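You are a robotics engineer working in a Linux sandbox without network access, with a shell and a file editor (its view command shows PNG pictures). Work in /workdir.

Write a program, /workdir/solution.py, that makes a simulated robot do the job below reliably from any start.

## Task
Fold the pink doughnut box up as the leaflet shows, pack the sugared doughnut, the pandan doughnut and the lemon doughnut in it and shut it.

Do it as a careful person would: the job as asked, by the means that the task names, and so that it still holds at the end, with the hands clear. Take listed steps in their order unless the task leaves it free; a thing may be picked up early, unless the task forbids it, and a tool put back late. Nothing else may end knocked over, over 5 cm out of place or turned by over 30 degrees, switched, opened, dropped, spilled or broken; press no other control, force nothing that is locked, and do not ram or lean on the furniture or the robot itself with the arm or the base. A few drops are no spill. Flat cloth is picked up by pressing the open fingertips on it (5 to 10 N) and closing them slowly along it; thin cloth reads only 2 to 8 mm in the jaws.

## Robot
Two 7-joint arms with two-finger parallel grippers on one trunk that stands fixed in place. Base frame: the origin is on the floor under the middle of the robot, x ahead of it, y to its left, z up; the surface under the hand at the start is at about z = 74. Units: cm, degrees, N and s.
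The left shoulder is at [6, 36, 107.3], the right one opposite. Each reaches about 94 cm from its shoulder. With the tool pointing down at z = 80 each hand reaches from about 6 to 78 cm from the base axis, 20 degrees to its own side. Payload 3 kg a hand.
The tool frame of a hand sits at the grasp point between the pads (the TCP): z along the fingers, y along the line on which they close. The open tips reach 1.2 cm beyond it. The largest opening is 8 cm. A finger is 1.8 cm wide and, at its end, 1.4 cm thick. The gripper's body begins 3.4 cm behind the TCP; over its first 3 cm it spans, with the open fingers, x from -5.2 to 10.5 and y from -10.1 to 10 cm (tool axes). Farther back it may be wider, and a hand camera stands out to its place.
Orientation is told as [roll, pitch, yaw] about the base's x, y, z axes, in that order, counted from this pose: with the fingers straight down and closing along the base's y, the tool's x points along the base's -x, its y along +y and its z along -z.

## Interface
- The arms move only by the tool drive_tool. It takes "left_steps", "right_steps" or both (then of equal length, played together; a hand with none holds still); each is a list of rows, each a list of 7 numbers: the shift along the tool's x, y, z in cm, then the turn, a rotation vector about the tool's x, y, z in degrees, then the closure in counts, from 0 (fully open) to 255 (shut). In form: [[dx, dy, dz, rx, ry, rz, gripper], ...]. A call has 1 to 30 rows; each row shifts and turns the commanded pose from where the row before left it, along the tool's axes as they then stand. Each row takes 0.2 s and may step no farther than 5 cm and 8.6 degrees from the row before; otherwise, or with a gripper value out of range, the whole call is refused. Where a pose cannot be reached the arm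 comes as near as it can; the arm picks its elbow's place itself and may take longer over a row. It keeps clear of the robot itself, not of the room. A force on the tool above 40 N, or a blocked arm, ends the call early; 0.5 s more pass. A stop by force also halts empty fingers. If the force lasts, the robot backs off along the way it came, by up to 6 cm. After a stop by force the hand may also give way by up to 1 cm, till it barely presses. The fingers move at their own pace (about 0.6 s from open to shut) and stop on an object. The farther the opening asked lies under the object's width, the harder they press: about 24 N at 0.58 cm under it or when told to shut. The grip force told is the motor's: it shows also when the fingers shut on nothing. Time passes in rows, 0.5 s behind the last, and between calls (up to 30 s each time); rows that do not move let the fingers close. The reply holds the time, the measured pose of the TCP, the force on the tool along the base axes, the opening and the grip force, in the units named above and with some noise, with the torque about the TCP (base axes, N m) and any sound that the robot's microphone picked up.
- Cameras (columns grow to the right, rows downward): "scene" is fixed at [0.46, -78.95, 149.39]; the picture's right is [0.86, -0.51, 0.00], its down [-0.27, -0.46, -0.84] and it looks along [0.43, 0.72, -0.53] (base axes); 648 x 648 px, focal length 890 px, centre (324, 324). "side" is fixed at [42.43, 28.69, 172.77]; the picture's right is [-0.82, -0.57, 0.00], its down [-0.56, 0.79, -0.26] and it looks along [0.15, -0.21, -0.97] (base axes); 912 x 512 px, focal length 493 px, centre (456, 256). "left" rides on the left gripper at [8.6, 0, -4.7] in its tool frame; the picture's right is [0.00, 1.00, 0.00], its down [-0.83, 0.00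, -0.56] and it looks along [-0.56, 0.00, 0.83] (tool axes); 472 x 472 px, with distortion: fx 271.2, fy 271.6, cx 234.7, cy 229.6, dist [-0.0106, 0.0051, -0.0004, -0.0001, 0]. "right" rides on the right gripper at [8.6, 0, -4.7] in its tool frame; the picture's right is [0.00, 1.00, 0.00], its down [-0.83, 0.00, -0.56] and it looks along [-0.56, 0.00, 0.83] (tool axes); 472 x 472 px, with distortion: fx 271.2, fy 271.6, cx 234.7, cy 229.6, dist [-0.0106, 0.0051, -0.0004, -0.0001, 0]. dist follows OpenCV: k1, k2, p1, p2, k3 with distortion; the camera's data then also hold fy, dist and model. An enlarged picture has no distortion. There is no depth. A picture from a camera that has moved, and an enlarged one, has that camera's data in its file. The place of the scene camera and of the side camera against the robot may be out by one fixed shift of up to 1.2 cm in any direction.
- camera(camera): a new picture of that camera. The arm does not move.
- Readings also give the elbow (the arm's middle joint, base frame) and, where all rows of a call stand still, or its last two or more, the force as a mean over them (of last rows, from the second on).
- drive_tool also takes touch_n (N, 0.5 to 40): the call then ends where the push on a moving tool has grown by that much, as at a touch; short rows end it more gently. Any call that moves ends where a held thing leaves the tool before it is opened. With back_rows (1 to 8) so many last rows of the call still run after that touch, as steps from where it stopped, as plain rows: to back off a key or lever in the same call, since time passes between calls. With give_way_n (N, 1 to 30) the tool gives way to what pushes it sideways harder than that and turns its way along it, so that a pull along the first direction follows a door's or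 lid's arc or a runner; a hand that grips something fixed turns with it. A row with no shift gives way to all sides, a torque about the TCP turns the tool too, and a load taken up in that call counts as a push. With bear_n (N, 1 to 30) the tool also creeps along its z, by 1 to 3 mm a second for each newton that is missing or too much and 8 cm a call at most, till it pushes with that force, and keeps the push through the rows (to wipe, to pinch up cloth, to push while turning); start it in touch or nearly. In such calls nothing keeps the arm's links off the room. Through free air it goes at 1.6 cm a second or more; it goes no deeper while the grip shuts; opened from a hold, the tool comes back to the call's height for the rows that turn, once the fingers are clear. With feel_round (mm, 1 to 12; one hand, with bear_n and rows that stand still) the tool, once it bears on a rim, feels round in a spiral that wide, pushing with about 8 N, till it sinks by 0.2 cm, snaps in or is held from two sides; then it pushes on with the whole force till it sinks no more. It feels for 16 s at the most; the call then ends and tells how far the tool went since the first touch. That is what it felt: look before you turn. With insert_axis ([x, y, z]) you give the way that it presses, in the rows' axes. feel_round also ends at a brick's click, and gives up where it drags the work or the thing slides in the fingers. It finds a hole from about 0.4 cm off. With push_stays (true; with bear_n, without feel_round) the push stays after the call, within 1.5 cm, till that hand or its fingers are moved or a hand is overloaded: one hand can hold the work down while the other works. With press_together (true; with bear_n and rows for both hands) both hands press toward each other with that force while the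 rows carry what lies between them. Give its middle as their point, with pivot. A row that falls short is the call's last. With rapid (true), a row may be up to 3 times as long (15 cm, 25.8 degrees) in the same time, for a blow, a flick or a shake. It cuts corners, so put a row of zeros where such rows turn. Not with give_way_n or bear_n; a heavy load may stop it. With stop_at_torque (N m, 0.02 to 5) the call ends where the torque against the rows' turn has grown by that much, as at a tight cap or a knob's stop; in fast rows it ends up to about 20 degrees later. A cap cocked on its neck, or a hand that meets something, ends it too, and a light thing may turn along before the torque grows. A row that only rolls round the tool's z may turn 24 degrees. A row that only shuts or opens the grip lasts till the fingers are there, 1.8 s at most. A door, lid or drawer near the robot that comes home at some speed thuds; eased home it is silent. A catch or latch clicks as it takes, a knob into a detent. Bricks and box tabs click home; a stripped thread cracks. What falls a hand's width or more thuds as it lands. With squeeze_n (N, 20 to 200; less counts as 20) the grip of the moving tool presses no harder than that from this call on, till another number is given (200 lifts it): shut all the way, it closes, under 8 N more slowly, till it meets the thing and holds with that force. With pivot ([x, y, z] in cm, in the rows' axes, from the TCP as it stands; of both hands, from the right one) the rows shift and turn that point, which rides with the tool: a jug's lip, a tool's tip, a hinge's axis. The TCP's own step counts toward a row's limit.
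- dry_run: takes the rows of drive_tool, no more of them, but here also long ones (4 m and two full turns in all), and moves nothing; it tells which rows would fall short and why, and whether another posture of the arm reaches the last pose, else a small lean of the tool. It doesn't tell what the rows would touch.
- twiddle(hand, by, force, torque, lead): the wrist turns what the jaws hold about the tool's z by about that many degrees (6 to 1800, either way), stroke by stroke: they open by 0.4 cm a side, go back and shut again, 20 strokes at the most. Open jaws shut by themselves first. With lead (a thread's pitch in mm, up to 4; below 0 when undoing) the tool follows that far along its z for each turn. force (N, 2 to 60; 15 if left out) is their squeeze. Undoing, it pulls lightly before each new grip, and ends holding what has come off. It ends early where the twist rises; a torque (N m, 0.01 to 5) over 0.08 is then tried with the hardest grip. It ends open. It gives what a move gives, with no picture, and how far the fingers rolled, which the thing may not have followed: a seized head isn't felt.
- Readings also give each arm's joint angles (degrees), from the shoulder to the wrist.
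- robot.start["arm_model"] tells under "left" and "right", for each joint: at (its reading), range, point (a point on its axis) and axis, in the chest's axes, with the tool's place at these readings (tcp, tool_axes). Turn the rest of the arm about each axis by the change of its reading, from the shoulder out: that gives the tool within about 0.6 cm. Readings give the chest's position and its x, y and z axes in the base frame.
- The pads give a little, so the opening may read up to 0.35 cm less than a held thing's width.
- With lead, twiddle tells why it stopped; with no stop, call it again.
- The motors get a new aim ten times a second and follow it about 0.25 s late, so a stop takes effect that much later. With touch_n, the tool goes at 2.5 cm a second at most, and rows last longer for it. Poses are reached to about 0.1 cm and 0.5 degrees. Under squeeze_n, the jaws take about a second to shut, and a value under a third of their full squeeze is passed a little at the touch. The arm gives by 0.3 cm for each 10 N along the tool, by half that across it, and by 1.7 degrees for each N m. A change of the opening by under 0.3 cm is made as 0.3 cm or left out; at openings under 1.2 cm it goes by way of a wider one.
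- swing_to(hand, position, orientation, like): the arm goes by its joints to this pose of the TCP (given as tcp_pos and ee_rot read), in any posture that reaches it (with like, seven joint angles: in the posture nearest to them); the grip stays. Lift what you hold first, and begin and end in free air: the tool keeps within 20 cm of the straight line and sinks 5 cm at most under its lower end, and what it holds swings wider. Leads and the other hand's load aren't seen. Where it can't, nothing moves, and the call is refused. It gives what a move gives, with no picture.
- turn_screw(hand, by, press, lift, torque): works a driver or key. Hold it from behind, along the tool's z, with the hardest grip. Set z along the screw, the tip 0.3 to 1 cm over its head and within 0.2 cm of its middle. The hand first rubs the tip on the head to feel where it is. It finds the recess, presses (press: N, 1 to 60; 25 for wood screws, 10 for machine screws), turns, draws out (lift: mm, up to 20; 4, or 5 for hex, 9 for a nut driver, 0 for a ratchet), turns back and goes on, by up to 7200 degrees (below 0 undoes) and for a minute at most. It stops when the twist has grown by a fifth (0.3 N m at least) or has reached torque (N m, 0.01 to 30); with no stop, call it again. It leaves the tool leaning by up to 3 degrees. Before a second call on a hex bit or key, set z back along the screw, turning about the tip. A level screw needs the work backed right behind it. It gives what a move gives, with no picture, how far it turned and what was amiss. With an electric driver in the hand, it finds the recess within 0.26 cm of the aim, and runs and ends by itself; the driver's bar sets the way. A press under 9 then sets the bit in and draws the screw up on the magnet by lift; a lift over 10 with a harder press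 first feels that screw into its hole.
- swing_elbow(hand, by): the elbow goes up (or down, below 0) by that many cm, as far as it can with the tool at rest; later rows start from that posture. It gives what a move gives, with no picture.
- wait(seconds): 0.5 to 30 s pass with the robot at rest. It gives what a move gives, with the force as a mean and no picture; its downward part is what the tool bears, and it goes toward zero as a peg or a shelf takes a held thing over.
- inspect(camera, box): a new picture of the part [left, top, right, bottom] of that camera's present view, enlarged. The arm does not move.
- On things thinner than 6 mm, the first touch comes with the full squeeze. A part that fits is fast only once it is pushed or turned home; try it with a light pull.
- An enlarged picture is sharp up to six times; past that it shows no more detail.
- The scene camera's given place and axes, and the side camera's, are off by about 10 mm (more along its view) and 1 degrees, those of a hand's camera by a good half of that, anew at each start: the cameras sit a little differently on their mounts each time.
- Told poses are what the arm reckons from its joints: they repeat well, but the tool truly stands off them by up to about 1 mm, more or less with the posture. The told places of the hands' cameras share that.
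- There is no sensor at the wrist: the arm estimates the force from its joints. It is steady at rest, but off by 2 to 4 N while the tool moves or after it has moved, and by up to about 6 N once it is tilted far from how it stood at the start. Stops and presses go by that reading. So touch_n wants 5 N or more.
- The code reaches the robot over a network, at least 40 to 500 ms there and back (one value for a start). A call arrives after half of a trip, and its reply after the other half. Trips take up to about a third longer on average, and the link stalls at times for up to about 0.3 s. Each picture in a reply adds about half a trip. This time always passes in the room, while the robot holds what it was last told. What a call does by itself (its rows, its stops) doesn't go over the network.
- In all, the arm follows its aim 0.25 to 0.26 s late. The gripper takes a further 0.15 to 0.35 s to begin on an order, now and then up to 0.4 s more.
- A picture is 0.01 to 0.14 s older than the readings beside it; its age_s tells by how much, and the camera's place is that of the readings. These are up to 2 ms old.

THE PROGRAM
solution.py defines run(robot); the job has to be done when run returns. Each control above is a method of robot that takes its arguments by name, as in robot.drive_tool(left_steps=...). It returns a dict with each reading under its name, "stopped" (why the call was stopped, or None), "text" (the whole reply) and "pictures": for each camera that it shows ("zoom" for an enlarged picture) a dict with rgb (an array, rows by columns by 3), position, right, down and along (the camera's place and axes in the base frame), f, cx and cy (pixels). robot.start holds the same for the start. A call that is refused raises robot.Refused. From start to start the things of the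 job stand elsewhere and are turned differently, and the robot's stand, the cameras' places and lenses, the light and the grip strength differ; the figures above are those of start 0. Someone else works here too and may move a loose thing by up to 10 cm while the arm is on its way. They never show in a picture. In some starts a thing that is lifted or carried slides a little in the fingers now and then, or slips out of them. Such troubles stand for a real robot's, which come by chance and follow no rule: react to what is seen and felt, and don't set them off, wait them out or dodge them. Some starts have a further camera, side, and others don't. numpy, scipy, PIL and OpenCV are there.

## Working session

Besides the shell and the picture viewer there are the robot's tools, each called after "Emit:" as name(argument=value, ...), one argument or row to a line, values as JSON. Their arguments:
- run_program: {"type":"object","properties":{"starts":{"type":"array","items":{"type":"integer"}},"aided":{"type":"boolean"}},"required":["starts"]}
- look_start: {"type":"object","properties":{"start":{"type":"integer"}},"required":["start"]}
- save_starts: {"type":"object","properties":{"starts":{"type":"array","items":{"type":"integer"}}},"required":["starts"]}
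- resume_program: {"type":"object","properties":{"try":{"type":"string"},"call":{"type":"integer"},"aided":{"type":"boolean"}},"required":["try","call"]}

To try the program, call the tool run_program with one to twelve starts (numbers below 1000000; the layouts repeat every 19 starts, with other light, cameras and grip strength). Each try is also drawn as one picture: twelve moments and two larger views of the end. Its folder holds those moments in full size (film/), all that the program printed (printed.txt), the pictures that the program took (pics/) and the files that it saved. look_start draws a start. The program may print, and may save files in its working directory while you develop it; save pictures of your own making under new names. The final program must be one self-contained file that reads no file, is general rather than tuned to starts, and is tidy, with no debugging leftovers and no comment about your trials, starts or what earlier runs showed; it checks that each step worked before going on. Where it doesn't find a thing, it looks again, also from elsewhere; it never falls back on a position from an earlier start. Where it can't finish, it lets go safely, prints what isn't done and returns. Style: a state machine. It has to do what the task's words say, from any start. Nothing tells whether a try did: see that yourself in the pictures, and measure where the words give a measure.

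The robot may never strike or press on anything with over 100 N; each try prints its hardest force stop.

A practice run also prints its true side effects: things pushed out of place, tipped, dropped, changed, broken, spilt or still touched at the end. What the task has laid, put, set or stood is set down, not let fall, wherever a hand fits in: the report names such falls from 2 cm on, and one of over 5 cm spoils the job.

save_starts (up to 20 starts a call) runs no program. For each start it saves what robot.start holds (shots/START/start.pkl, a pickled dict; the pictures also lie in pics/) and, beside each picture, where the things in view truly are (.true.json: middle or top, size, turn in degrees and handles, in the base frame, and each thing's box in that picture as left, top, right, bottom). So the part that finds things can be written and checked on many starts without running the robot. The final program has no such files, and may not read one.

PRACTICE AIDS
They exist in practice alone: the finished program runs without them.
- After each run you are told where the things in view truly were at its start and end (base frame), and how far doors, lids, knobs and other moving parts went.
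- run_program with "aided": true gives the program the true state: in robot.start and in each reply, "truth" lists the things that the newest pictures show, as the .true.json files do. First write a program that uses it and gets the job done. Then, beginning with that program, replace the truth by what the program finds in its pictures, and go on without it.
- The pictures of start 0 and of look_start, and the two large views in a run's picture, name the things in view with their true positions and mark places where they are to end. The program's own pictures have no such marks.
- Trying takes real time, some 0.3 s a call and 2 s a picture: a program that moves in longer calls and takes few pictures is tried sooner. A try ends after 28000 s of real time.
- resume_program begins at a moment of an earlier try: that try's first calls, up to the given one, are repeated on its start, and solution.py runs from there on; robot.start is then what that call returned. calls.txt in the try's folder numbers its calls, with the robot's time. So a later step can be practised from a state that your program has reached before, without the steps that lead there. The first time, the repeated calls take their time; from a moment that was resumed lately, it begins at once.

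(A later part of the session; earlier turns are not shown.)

```bash
cd /workdir; ls; wc -l src/*.py; cat src/core.py
```

```text
__pycache__
build.sh
clear.py
fake.py
lg
lib0.py
lib1.py
mont.py
ortho.py
pics
rect.py
runs
shots
solution.py
src
src_068
src_old
start0
v
w
   25 src/aided.py
  199 src/core.py
   56 src/dev.py
   29 src/exp.py
  381 src/job.py
  350 src/moves.py
  330 src/steps.py
 1370 total
import re
import numpy as np
import cv2
from collections import Counter, namedtuple
from contextlib import suppress
from scipy.optimize import least_squares
from scipy.spatial.transform import Rotation

# ---------------------------------------------------------------- geometry
UP = np.array([0., 0., 1.])
DOWNWARD = np.diag([-1., 1., -1.])
SIDE = {'left': -1, 'right': 1}
OTHER = {'left': 'right', 'right': 'left'}
Pose = namedtuple('Pose', 'p R width', defaults=[None])


class Trouble(Exception):
    """A step did not work."""


def sin(a):
    return np.sin(np.radians(a))


def cos(a):
    return np.cos(np.radians(a))


def unit(v):
    v = np.asarray(v, float)
    return v / np.linalg.norm(v)


def about(axis, angle):
    return Rotation.from_rotvec(unit(axis) * np.radians(angle)).as_matrix()


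def wrap(a):
    return (a + 180) % 360 - 180


def ramp(a, *knots):
    """Interpolates between knots given as a0, value0, a1, value1, ..."""
    return float(np.interp(a, knots[0::2], knots[1::2]))


def raised(pose, by):
    return pose._replace(p=pose.p + UP * by)


def turned(pose, axis, angle, centre):
    Q = about(axis, angle)
    return Pose(centre + Q @ (pose.p - centre), Q @ pose.R, pose.width)


class Frame:
    """A level frame that stands on the table."""

    def __init__(self, origin, yaw):
        self.o, self.yaw, self.R = np.array(origin, float), float(yaw), about(UP, yaw)

    def world(self, p):
        return self.o + np.asarray(p, float) @ self.R.T

    def local(self, p):
        return (np.asarray(p, float) - self.o) @ self.R

    def child(self, x, y, yaw=0):
        return Frame(self.world([x, y, 0]), self.yaw + yaw)

    def pose(self, p, camera, lean=0, toward=None, at=(0, 0, 0), width=None):
        """The tool pose that has its point `at` on p. Upright, the hand has its camera on the
        bearing `camera`; from there it leans by `lean` to the bearing `toward`."""
        toward = camera if toward is None else toward
        R = self.R @ about([-sin(toward), cos(toward), 0], lean) @ about(UP, camera - 180) @ DOWNWARD
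        return Pose(self.world(p) - R @ np.asarray(at, float), R, width)


class End:
    """The box's frame as the hand that works at one end has it: x points out of that end, y to the lid."""

    def __init__(self, box, hand):
        self.box, self.hand, self.other, self.k = box, hand, OTHER[hand], SIDE[hand]

    def bearing(self, b):
        return b if self.k > 0 else 180 - b

    def pose(self, p, camera, lean=0, toward=None, at=(0, 0, 0), width=None):
        toward = camera if toward is None else toward
        return self.box.pose([self.k * p[0], p[1], p[2]], self.bearing(camera), lean, self.bearing(toward),
                             (at[0], self.k * at[1], at[2]), width)


# ---------------------------------------------------------------- motion
POSTURE = {'left': (0, -18, -8, 134, -3, 64, -92), 'right': (20, 0, 20, 112, 0, 65, -50)}    # elbows up


class Hands:
    """Drives both tools through poses in the base frame and keeps track of their aims."""

    def __init__(self, robot):
        self.robot, self.reply, self.heard = robot, robot.start, 0
        self.closure = {h: self.counts(self.width(h)) for h in SIDE}
        self.aim = {h: self.pose(h) for h in SIDE}

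    @staticmethod
    def counts(width):
        return int(round(255 * (1 - np.clip(width, 0, 8) / 8)))

    def pose(self, hand):
        R = Rotation.from_euler('xyz', self.reply[hand + '_ee_rot'], degrees=True).as_matrix()
        return Pose(np.array(self.reply[hand + '_tcp_pos'], float), R @ DOWNWARD)

    def force(self, hand):
        return np.array(self.reply[hand + '_wrist_force'], float)

    def width(self, hand):
        return float(self.reply[hand + '_grip_width'])

    def cut(self, ways, step, turn):
        """Cuts the ways into poses one row apart, in step with each other."""
        legs = max(len(w) for w in ways.values())
        ways = {h: [self.aim[h]] + list(w) + [w[-1]] * (legs - len(w)) for h, w in ways.items()}
        poses = {h: [] for h in ways}
        for i in range(legs):
            shift = {h: w[i + 1].p - w[i].p for h, w in ways.items()}
            spin = {h: Rotation.from_matrix(w[i].R.T @ w[i + 1].R).as_rotvec() for h, w in ways.items()}
            n = max(max(np.linalg.norm(shift[h]) / step, np.degrees(np.linalg.norm(spin[h])) / turn) for h in ways)
            n = max(1, int(np.ceil(n - 1e-6)))
            for h, w in ways.items():
                poses[h] += [Pose(w[i].p + shift[h] * k / n, w[i].R @ Rotation.from_rotvec(spin[h] * k / n).as_matrix(),
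                                  w[i + 1].width) for k in range(1, n + 1)]
        return poses

    def rows(self, hand, poses):
        rows, last, closure = [], self.aim[hand], self.closure[hand]
        for pose in poses:
            closure = closure if pose.width is None else self.counts(pose.width)
            spin = Rotation.from_matrix(last.R.T @ pose.R).as_rotvec(degrees=True)
            rows.append([*map(float, last.R.T @ (pose.p - last.p)), *map(float, spin), closure])
            last = pose
        return rows

    def move(self, ways, step=4.5, turn=8.):
        """Follows the ways. If card springs out of the jaws or jolts the hand, which ends a call,
        the rest is driven anew."""
        poses, jolts = self.cut(ways, step, turn), 0
        while any(poses.values()):
            rows = {h: self.rows(h, p[:30]) for h, p in poses.items()}
            self.note(self.robot.drive_tool(**{h + '_steps': r for h, r in rows.items()}))
            stopped, short = self.reply['stopped'], 'short' in self.reply['text']
            done = int(re.search(r'row (\d+)', stopped).group(1)) if stopped and 'row ' in stopped else 30
            for h, r in rows.items():
                self.closure[h], self.aim[h] = r[:done][-1][6], poses[h][:done][-1]._replace(width=None)
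            poses = {h: p[done:] for h, p in poses.items()}
            if stopped or short:
                meant, self.aim = self.aim, {h: self.pose(h) for h in SIDE}
                jolts += self.jolted(meant)
                if short or jolts > 3 or not ('held thing' in stopped or self.jolted(meant)):
                    raise Trouble(stopped or 'a pose is out of reach')
                poses = self.cut({h: [meant[h]] + poses.get(h, []) for h in SIDE}, step, turn)

    def note(self, reply):
        self.reply = reply
        self.heard += reply['text'].count('click')

    def jolted(self, meant):
        """Tells a brief jolt, after which both hands are still about where they should be, from an obstacle."""
        force = re.search(r'limit at (\d+) N', self.reply['stopped'] or '')
        return bool(force) and int(force.group(1)) < 44 and all(
            np.linalg.norm(self.pose(h).p - meant[h].p) < 1.6 for h in SIDE)

    def settle(self, hand):
        """In free air: swings a strayed elbow back to its place and takes the aim from the readings."""
        if abs(self.reply[hand + '_joint angles'][0] - POSTURE[hand][0]) > 20:
            with suppress(self.robot.Refused):
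                self.note(self.robot.swing_to(hand=hand, position=list(self.reply[hand + '_tcp_pos']),
                                              orientation=list(self.reply[hand + '_ee_rot']), like=list(POSTURE[hand])))
        self.aim[hand] = self.pose(hand)

    def go(self, hand, *poses, **options):
        self.move({hand: poses}, **options)

    def shifted(self, hand, by, width=None):
        return Pose(self.aim[hand].p + np.asarray(by, float), self.aim[hand].R, width)

    def wait(self, seconds):
        for start in np.arange(0, seconds, 30):
            self.note(self.robot.wait(seconds=float(min(30, seconds - start))))

    def press(self, hand, pose, force):
        """Comes down on the pose from just above it and bears on with about that force."""
        self.go(hand, raised(pose, .8))
        idle = self.force(hand)[2]
        self.go(hand, raised(pose, -force / 45), step=.3)
        for _ in range(3):
            missing = force - (self.force(hand)[2] - idle)
            if abs(missing) > 3:
                self.go(hand, self.shifted(hand, -UP * np.clip(missing / 40, -.3, .3)), step=.15)
```

```bash
cd /workdir; cat src/moves.py
```

```text
# ---------------------------------------------------------------- hand movements on the card
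TIP, FLANK, FINGER = 1.25, .88, 1.38    # a fingertip: its reach past the TCP, half its width, its thickness


def underside(r, a):
    """The point at radius r on the outer face of a panel that stands at angle a, in its hinge's frame."""
    return [r * cos(a) + HALF * sin(a), 0, HALF + r * sin(a) - HALF * cos(a)]


def pusher(hinge, reach, a, lean, overlap):
    """Shut fingers behind a panel of that reach: its edge lies on their flank, later their tip on its face."""
    if a < 90 - lean:
        return hinge.pose(underside(reach, a), 0, lean, at=(-FLANK, 0, TIP - overlap), width=0)
    return hinge.pose(underside(reach - overlap, a), 0, lean, at=(-FLANK, 0, TIP), width=0)


def presser(box, x, y, bearing, height=0.):
    """Open fingers with the lower edges of their tips at that height over the flat card."""
    return box.pose([x, y, 2 * HALF + height], bearing, 25, at=(FLANK, 0, TIP), width=8)


class Lift:
    """Walks the shut fingertips down the cut edge of a flat panel, corner by corner, till it lies on their flank."""
    STEP = .55
    YAW, ROLL = np.degrees(np.arcsin([.2 / FINGER, STEP / 2 / FINGER]))

    def __init__(self, hinge, reach, leaned=1.8):
        self.hinge, self.reach, self.leaned, self.push = hinge, reach, leaned, 0.

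    def corner(self, k, x, z, yaw, roll, lean=0, up=0):
        return self.hinge.pose([x, k * FINGER, z], yaw, np.hypot(roll, lean), np.degrees(np.arctan2(-roll, lean)),
                               at=(-FLANK, -k * FINGER, TIP - up), width=0)

    def ready(self):
        return self.corner(1, self.reach + 1.2, 2.5, self.YAW, 0)

    def feel_edge(self, H, hand):
        """Finds the table, then slides along just over it till the card's edge pushes back."""
        def skim(x, z):
            H.go(hand, self.corner(1, x, z, self.YAW, 0), step=.15)
            return H.pose(hand).p[2] - H.aim[hand].p[2], H.force(hand) @ self.hinge.R[:, 0]
        H.go(hand, self.corner(1, self.reach + 1.2, .4, self.YAW, 0), step=.4)
        table = np.clip(skim(self.reach + 1.2, -.25)[0] - .25, -.15, .15)
        skim(self.reach + 1.2, table + .1)
        lag, idle = skim(self.reach + .7, table + .04)
        for self.push in np.arange(-.3, 1.3, .15):
            if skim(self.reach - self.push, table + .04 - np.clip(lag, -.1, .1))[1] > idle + 5:
                break

    def walk(self, H, hand):
        self.feel_edge(H, hand)
        near, top = self.reach - self.push, self.STEP + .2
        self.push += .15
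        H.go(hand, self.corner(1, near - .05, top, self.YAW, self.ROLL), self.corner(1, near - .1, top, 0, self.ROLL),
             self.corner(-1, near - .15, .2, -self.YAW, self.ROLL), step=.2, turn=3)

    def at(self, height, ease=0., overlap=STEP):
        x = np.sqrt(self.reach ** 2 - height ** 2) - self.push + ease
        k = ramp(height, .7, 1, 1.4, 0)
        return self.corner(-1, x, height + .2, -self.YAW * k, self.ROLL * k,
                           ramp(height, .6, 0, self.leaned, 27), overlap)


HEIGHTS = (.8, 1, 1.2, 1.4, 1.6, 1.8, 2.2, 2.8, 3.4, 4, 5, 6, 7, 8.5, 10)


def lift_front(H, hand, hinge):
    """Raises the flat front wall and lets it down to where it rests."""
    lift = Lift(hinge, 6.5)
    H.go(hand, raised(lift.ready(), 3), lift.ready())
    lift.walk(H, hand)
    H.go(hand, *[lift.at(6.5 * sin(a), ramp(a, 25, 0, 45, .5), ramp(a, 25, .55, 60, 1.3))
                    for a in (6, 7.5, *range(9, 20, 2), 22, 25, 28, 31, *range(35, 61, 5))])
    H.go(hand, *[pusher(hinge, 6.5, a, 27, 1) for a in (50, 40, 30, 20)], pusher(hinge, 9, 20, 27, 1), step=1)


def crease_front(H, hand, hinge, first):
    """Bends the front wall far over and holds it there, so that it springs back to upright."""
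    def way(a):
        return pusher(hinge, 6.5, a, ramp(a, 70, 27, 120, 15), 1.3)
    beyond = pusher(hinge, 9, first, 27, 1.3)
    H.go(hand, raised(beyond, 3), beyond)
    H.go(hand, *map(way, [*range(first, 140, 5), *range(141, 154, 3)]), step=1)
    H.wait(60)
    H.go(hand, *map(way, range(145, 59, -10)), step=1.5)
    H.go(hand, H.shifted(hand, 5 * UP))


def fold_back(H, box, angle):
    """Raises back wall, lid and tuck flap as one sheet, and creases the back wall's hinge."""
    reach = 23.35

    def hinge(a):
        return box.child(ramp(a, 66, 4.5, 100, -1), 5.65, 90)

    def rising(a):
        return pusher(hinge(a), reach - ramp(a, 30, .6, 70, .2), a, 27, ramp(a, 35, .55, 55, 1.2, 64, 1.2, 75, 3))

    def way(a):
        radius = ramp(a, 95, 20, 110, 17, 120, 12, 128, 8, 134, 5.5)
        return pusher(hinge(a), reach, a, ramp(a, 120, 27, 140, 18), reach - radius)
    first = int(np.clip(angle - 10, 5, 80))
    if angle < 8:
        lift, first = Lift(hinge(0), reach), 30
        H.go('left', raised(lift.ready(), 20), raised(lift.ready(), 8), lift.ready())
        lift.walk(H, 'left')
        H.go('left', *map(lift.at, HEIGHTS))
    else:
        beyond = pusher(hinge(first), reach + 2.5, first, 27, .5)
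        H.go('left', raised(beyond, 24 - reach * sin(first)), beyond, rising(first))
    H.go('left', *map(rising, [*range(first, 75, 5), 75]), step=1.5)
    H.go('left', *map(way, [*range(80, 96, 5), *range(100, 121, 4), *range(122, 151, 2)]), step=1.5)
    H.wait(60)
    H.go('left', *map(way, [*range(146, 99, -4), 90, 80, 70]), step=2.5)
    H.go('left', raised(way(70), 12))


def front_grip(E, firm, y=-5.7, z=0., width=0):
    """On the front wall: in its middle to tow the box, or near the other end to hold it firmly."""
    x, height, lean = (-5.5, 4.7, 20) if firm else (0, 4.2, 0)
    return E.pose([x, y, height + z], 180, lean, width=width)


def pinch_front(H, E, firm):
    """The hand of the other end takes the front wall; for a firm hold it then presses it down."""
    z = .35 * firm
    H.go(E.other, front_grip(E, firm, -7.5, 5, 7), front_grip(E, firm, -7.2, z, 7), front_grip(E, firm, z=z, width=5),
         front_grip(E, firm, z=z), step=1.5)
    H.go(E.other, front_grip(E, firm, z=z), front_grip(E, firm), step=.2)
    if not .1 < H.width(E.other) < .7:
        raise Trouble('the front wall is not in the jaws')


def side_grip(E, y=-3.1, z=0., width=0):
    return E.pose([-10.5, y, 5.2 + z], -90, 30, width=width)


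def pinch_side(H, E):
    """The hand of the other end takes the finished side wall there and presses it down."""
    H.go(E.other, side_grip(E, z=1.8, width=4.5), side_grip(E, z=.3, width=4.5), side_grip(E, z=.3), step=1.5)
    H.go(E.other, side_grip(E, z=.3), side_grip(E), step=.2)
    if not .5 < H.width(E.other) < 1.3:
        raise Trouble('the side wall is not in the jaws')


def rim_press(E, height=0.):
    return E.pose([-10.95, 0, 6.77 + height], 180, 38, at=(.7 - FLANK, 0, TIP), width=8)


def fold_front_ear(H, E):
    """The back of one open finger sweeps the ear far in and holds it there."""
    def way(e):
        touch = np.array([10.5, -5.65]) + 3.4 * np.array([cos(e), sin(e)]) + HALF * np.array([sin(e), -cos(e)])
        return E.pose([*touch, 3.7], -90, at=(-FLANK * np.clip(cos(e) * 3, -1, 1), ramp(e, 0, 4.7, 20, 6.2), 0), width=8)
    H.go(E.hand, E.pose([26, -8, 22], -90, width=8), raised(way(-35), 5))
    H.go(E.hand, way(-35), step=2)
    H.go(E.hand, *map(way, range(-20, 151, 10)), step=1)
    H.wait(20)
    H.go(E.hand, *map(way, range(140, 49, -10)), step=1.5)
    H.go(E.hand, E.pose([26, -5, 12], -90, width=8))


def level(E, x, y, z, width=0):
    """A hand that lies almost level and points in from the end, under the lid's wing."""
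    return E.pose([x, y, z], 180, 69, 0, width=width)


def lay_hand(H, E, y, width):
    H.go(E.hand, E.pose([26, 0, 16], -90, width=width), E.pose([26, 4, 12], -135, 35, 0), level(E, 21, y, 6, width))


def stand_hand(H, E):
    H.go(E.hand, E.pose([26, 0, 12], -135, 35, 0), E.pose([28, 0, 16], -90))


def fold_back_ear(H, E):
    """The rear finger draws the ear forward. The open jaws keep the hand's camera in front of the lid's wing."""
    def way(e):
        r, w = 4.4 / cos(e) if e < 10 else ramp(e, 10, 4.4, 60, 3.9, 120, 2.8), ramp(e, 35, 6, 85, 2.2, 100, 0)
        touch = np.array([10.5, 5.65]) + r * np.array([cos(e), -sin(e)]) + HALF * np.array([sin(e), cos(e)])
        return E.pose([*touch, 4.1], 180, 69, 0, at=(FLANK, w / 2 + ramp(e, 70, 0, 110, FINGER), TIP), width=w)
    lay_hand(H, E, 6.5, 6)
    H.go(E.hand, way(-40), step=1.5)
    H.go(E.hand, *map(way, [*range(-30, 91, 10), *range(95, 156, 5)]), step=1)
    H.wait(20)
    H.go(E.hand, *map(way, range(145, 104, -10)), level(E, 13, 1.5, 3.9), level(E, 21, 1, 6), step=1.5)
    stand_hand(H, E)


def lift_flap(H, E):
    """Raises the flat side flap and lets it down to where it rests."""
    reach, hinge = 13.58, E.box.child(E.k * 10.82, 0, E.bearing(0))
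    lift = Lift(hinge, reach, 4.5)
    H.go(E.hand, raised(lift.ready(), 12), lift.ready())
    lift.walk(H, E.hand)
    H.go(E.hand, *map(lift.at, HEIGHTS[:-3]))
    H.go(E.hand, *[pusher(hinge, reach - ramp(a, 30, .6, 70, .2), a, 27, ramp(a, 35, .55, 55, 1.2))
                   for a in range(30, 71, 5)], step=1.5)
    H.wait(15)
    H.go(E.hand, *[pusher(hinge, reach, a, 27, 1.5) for a in range(60, 29, -10)], step=1.5)
    H.go(E.hand, E.pose([27, 0, 8], 0, 20), E.pose([30, 0, 12], -90, width=8))


def astride(E, x, z, lean=0, at=(0, 0, 0), width=8):
    """Jaws across the side wall, tipped toward the front so that the hand stays off the lid."""
    return turned(E.pose([x, -.8, z], -90, lean, 0, at, width), E.box.R[:, 0], 8, E.box.world([0, -.8, z]))


def roll_flap(H, E, outer, curl):
    """One open finger stands the flap up and rolls its inner wall over the ears. The flap's outer wall stands
    at the angle `outer`, and the inner one has turned by `curl` against it."""
    def rising(a):
        x, _, z = underside(13.4, a)
        return astride(E, 10.82 + x, z, ramp(a, 30, 0, 60, 20), (0, 4 + FINGER, TIP - 1.6))

    def rolling(a, width=8, outer=90, off=0):
        x, _, z = underside(ramp(a, 110, 4.6, 180, 4, 210, 3.4), a)
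        x, z = x + 6.52 * cos(outer) + off * sin(a), z + 6.52 * (sin(outer) - 1) - off * cos(a)
        return astride(E, 10.35 + x, ramp(a, 180, 7, 230, 6.55) + z, ramp(a, 130, 20, 200, 0),
                       (0, width / 2 + ramp(a, 150, FINGER, 190, 0), TIP), width)
    if curl < 35:
        first = 110
        H.go(E.hand, E.pose([30, 0, 24], -45), E.pose([30, 0, 12], -90))
        H.go(E.hand, astride(E, 25.5, 6.6, 0, (0, 4 + FINGER, TIP - 1.6)), rising(29), step=2)
        H.go(E.hand, *map(rising, range(35, 86, 5)), step=1)
    else:
        first, beside = int(np.clip(outer + curl + 30, 110, 190)), rolling(min(outer + curl, 180), 8, outer, 3)
        H.go(E.hand, E.pose([30, 0, 24], -90), raised(beside, 6), beside)
        H.go(E.hand, rolling(min(outer + curl, 180), 8, outer), step=1)
    H.go(E.hand, *map(rolling, [*range(first, 200, 10), 200]), step=1)
    H.go(E.hand, *[rolling(200, w) for w in (7.5, 7, 6.5, 6, 5.5, 5, 4.5, 4.1)], step=1)


# Stages of the jaws astride the double wall: (x, z, opening).
CLAMP = ((9.05, 4, 3.8), (9.6, 3.8, 2.6), (10.1, 3.9, 1.5), (10.4, 4, 0))
PUSH_HOME = ((10.4, 4, .9), (10.4, 3, .9), (10.4, 3, 2.2))
EASE = ((10, 4, 2.6), (9.05, 4, 3.8))


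def work_wall(H, E, stages):
    for x, z, width in stages:
        H.go(E.hand, astride(E, x, z, width=width), step=.4)
        H.wait(.5)


def leave_wall(H, E):
    H.go(E.hand, H.shifted(E.hand, 0, 3), astride(E, 10.4, 9, width=3), E.pose([24, -3, 14], -90))


def prop_back(H, E, back):
    """The other hand draws the lid's wing forward. That brings the sagging back wall upright and its ear down."""
    def way(x, y, z, lean=45):
        return E.pose([-x, y, z], 180, lean, width=8)
    wing = 6 + 14 * cos(back)
    H.go(E.other, way(14, -8, 20, 35), way(19, wing, 20.5), way(12.6, wing, 14.2))
    H.go(E.other, way(12.6, .1, 14.2), step=.7)
    H.wait(4)


def leave_back(H, E):
    H.go(E.other, E.pose([-12.6, 2.5, 14.2], 180, 45), E.pose([-19, 2.5, 20.5], 180, 45))


def fold_wing(H, E):
    """The jaws come in level, bend the wing far in and squeeze it toward the lid."""
    def way(e):
        r = ramp(e, 60, 4.3, 120, 3.4)
        w = min(6.5, r * sin(e) + .3 + ramp(e, 110, 2.8, 156, 0)) if e > 90 else ramp(e, 30, 2, 70, 6.5)
        touch = [9.7 + r * cos(e) + HALF * sin(e), 5.9 - r * sin(e) + HALF * cos(e), 13.2]
        return E.pose(touch, 180, 80, 0, at=(FLANK, -w / 2 - ramp(e, 70, FINGER, 110, 0), TIP), width=w)
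    H.go(E.hand, E.pose([28, 0, 18], -90, width=2), E.pose([26, 5, 17], -135, 40, 0), E.pose([21, 10.5, 13.4], 180, 80, 0))
    H.go(E.hand, way(-30), step=1.5)
    H.go(E.hand, *map(way, [*range(-20, 131, 10), 138, 146, 156]), step=1)
    H.wait(20)
    H.go(E.hand, *map(way, (140, 120, 100, 80)), step=1.5)
    H.go(E.hand, E.pose([21, 4, 13.4], 180, 80, 0), E.pose([26, 0, 17], -135, 40, 0), E.pose([28, 0, 18], -90))


def along(a):
    """The direction, in the box's frame, of a lid or tuck flap that has turned by a from upright."""
    return np.array([0, -sin(a), cos(a)])


def fold_tuck(H, E, lid, tuck):
    """Pinches the tuck flap and turns it far over while the lid bends back, which leaves the box wide open."""
    def way(angles, r=4.7, width=0):
        p = np.array([4, 5.85, 6.63]) + 10.95 * along(angles[0]) + r * along(sum(angles))
        return E.pose(p, 0, sum(angles), -90, width=width)
    first, bent = np.array([lid, tuck]), np.array([-68, 130])
    H.go(E.hand, way(first, 13, 7))
    H.go(E.hand, way(first, 4.7, 7), way(first), step=1.5)
    H.wait(.5)
    if not .1 < H.width(E.hand) < .7:
        raise Trouble('the tuck flap is not in the jaws')
    H.go(E.hand, *map(way, np.linspace(first, bent, 21)), step=1, turn=5)
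    H.wait(20)
    H.go(E.hand, *map(way, np.linspace(bent, .6 * bent, 8)), step=1)
    H.go(E.hand, way(.6 * bent, 4.7, 5))
    H.go(E.hand, way(.6 * bent, 12, 5), E.pose([20, -2, 32], -45))


def shut_lid(H, E, lid, tuck):
    """One finger brings the lid over while the other bends the tuck flap in behind the front wall;
    then the first presses the lid home."""
    width, last, hinge = 5., 68, np.array([-3, 5.55, 6.63])

    def straddle(a, off=0):
        t = ramp(a, min(lid, -10), tuck, 0, 95, 30, 114, 56, 114, last, 104)
        touch = hinge + 10.95 * along(a) + 3 * along(a + t) + (HALF + off) * along(a + t - 90)
        depth = HALF - (touch - hinge) @ along(a - 90)
        lean = max(-5, a - np.degrees(np.arccos(min(1, depth / width))))
        at = (0, width / 2 + ramp(a + t - lean, 75, FINGER, 105, 0), TIP)
        return E.pose(touch, 0, lean, -90, at, width), lean

    pose, leaned = straddle(last)
    radius = np.hypot(*(E.box.local(pose.p + pose.R @ [0, -E.k * width / 2, TIP]) - hinge)[1:])

    def press(a):
        touch = hinge + (radius + ramp(a, last, 0, 90, 1)) * along(a) + HALF * along(a - 90)
        return E.pose(touch, 0, ramp(a, last, leaned, 78, 2, 88, -5), -90, (0, -width / 2, TIP), width)
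    H.go(E.hand, raised(straddle(lid, 2)[0], 8), straddle(lid, 1.5)[0])
    angles = [*np.arange(lid, 30, 4), *range(32, 46, 3), *range(48, last + 1, 2)]
    H.go(E.hand, *[straddle(a)[0] for a in angles if a >= lid], step=.7)
    H.go(E.hand, *map(press, (70, 72, 74, 76, 78, 82, 86, 88, 90, 92)), step=.5)
    H.wait(30)
    H.go(E.hand, raised(press(92), 1.5), step=.3)
    H.go(E.hand, raised(press(92), 14))


# ---------------------------------------------------------------- hand movements on the doughnuts
def holds_doughnut(H):
    """A light grip's force reads unevenly, so it is read up to three times."""
    for _ in range(3):
        if H.reply['right_grip_force'] > .55:
            return True
        H.wait(.5)
    return False


def grip_doughnut(H, pose):
    """Narrows the jaws, a millimetre more at each go, till they just bear on the soft doughnut."""
    for width in (5.25, 5.15, 5.05, 4.95, 4.85):
        H.go('right', pose._replace(width=5.75))
        H.go('right', *[pose._replace(width=width)] * 3)
        H.wait(.5)
        if H.reply['right_grip_force'] > .8:
            return
    raise Trouble('there is no doughnut in the jaws')
```

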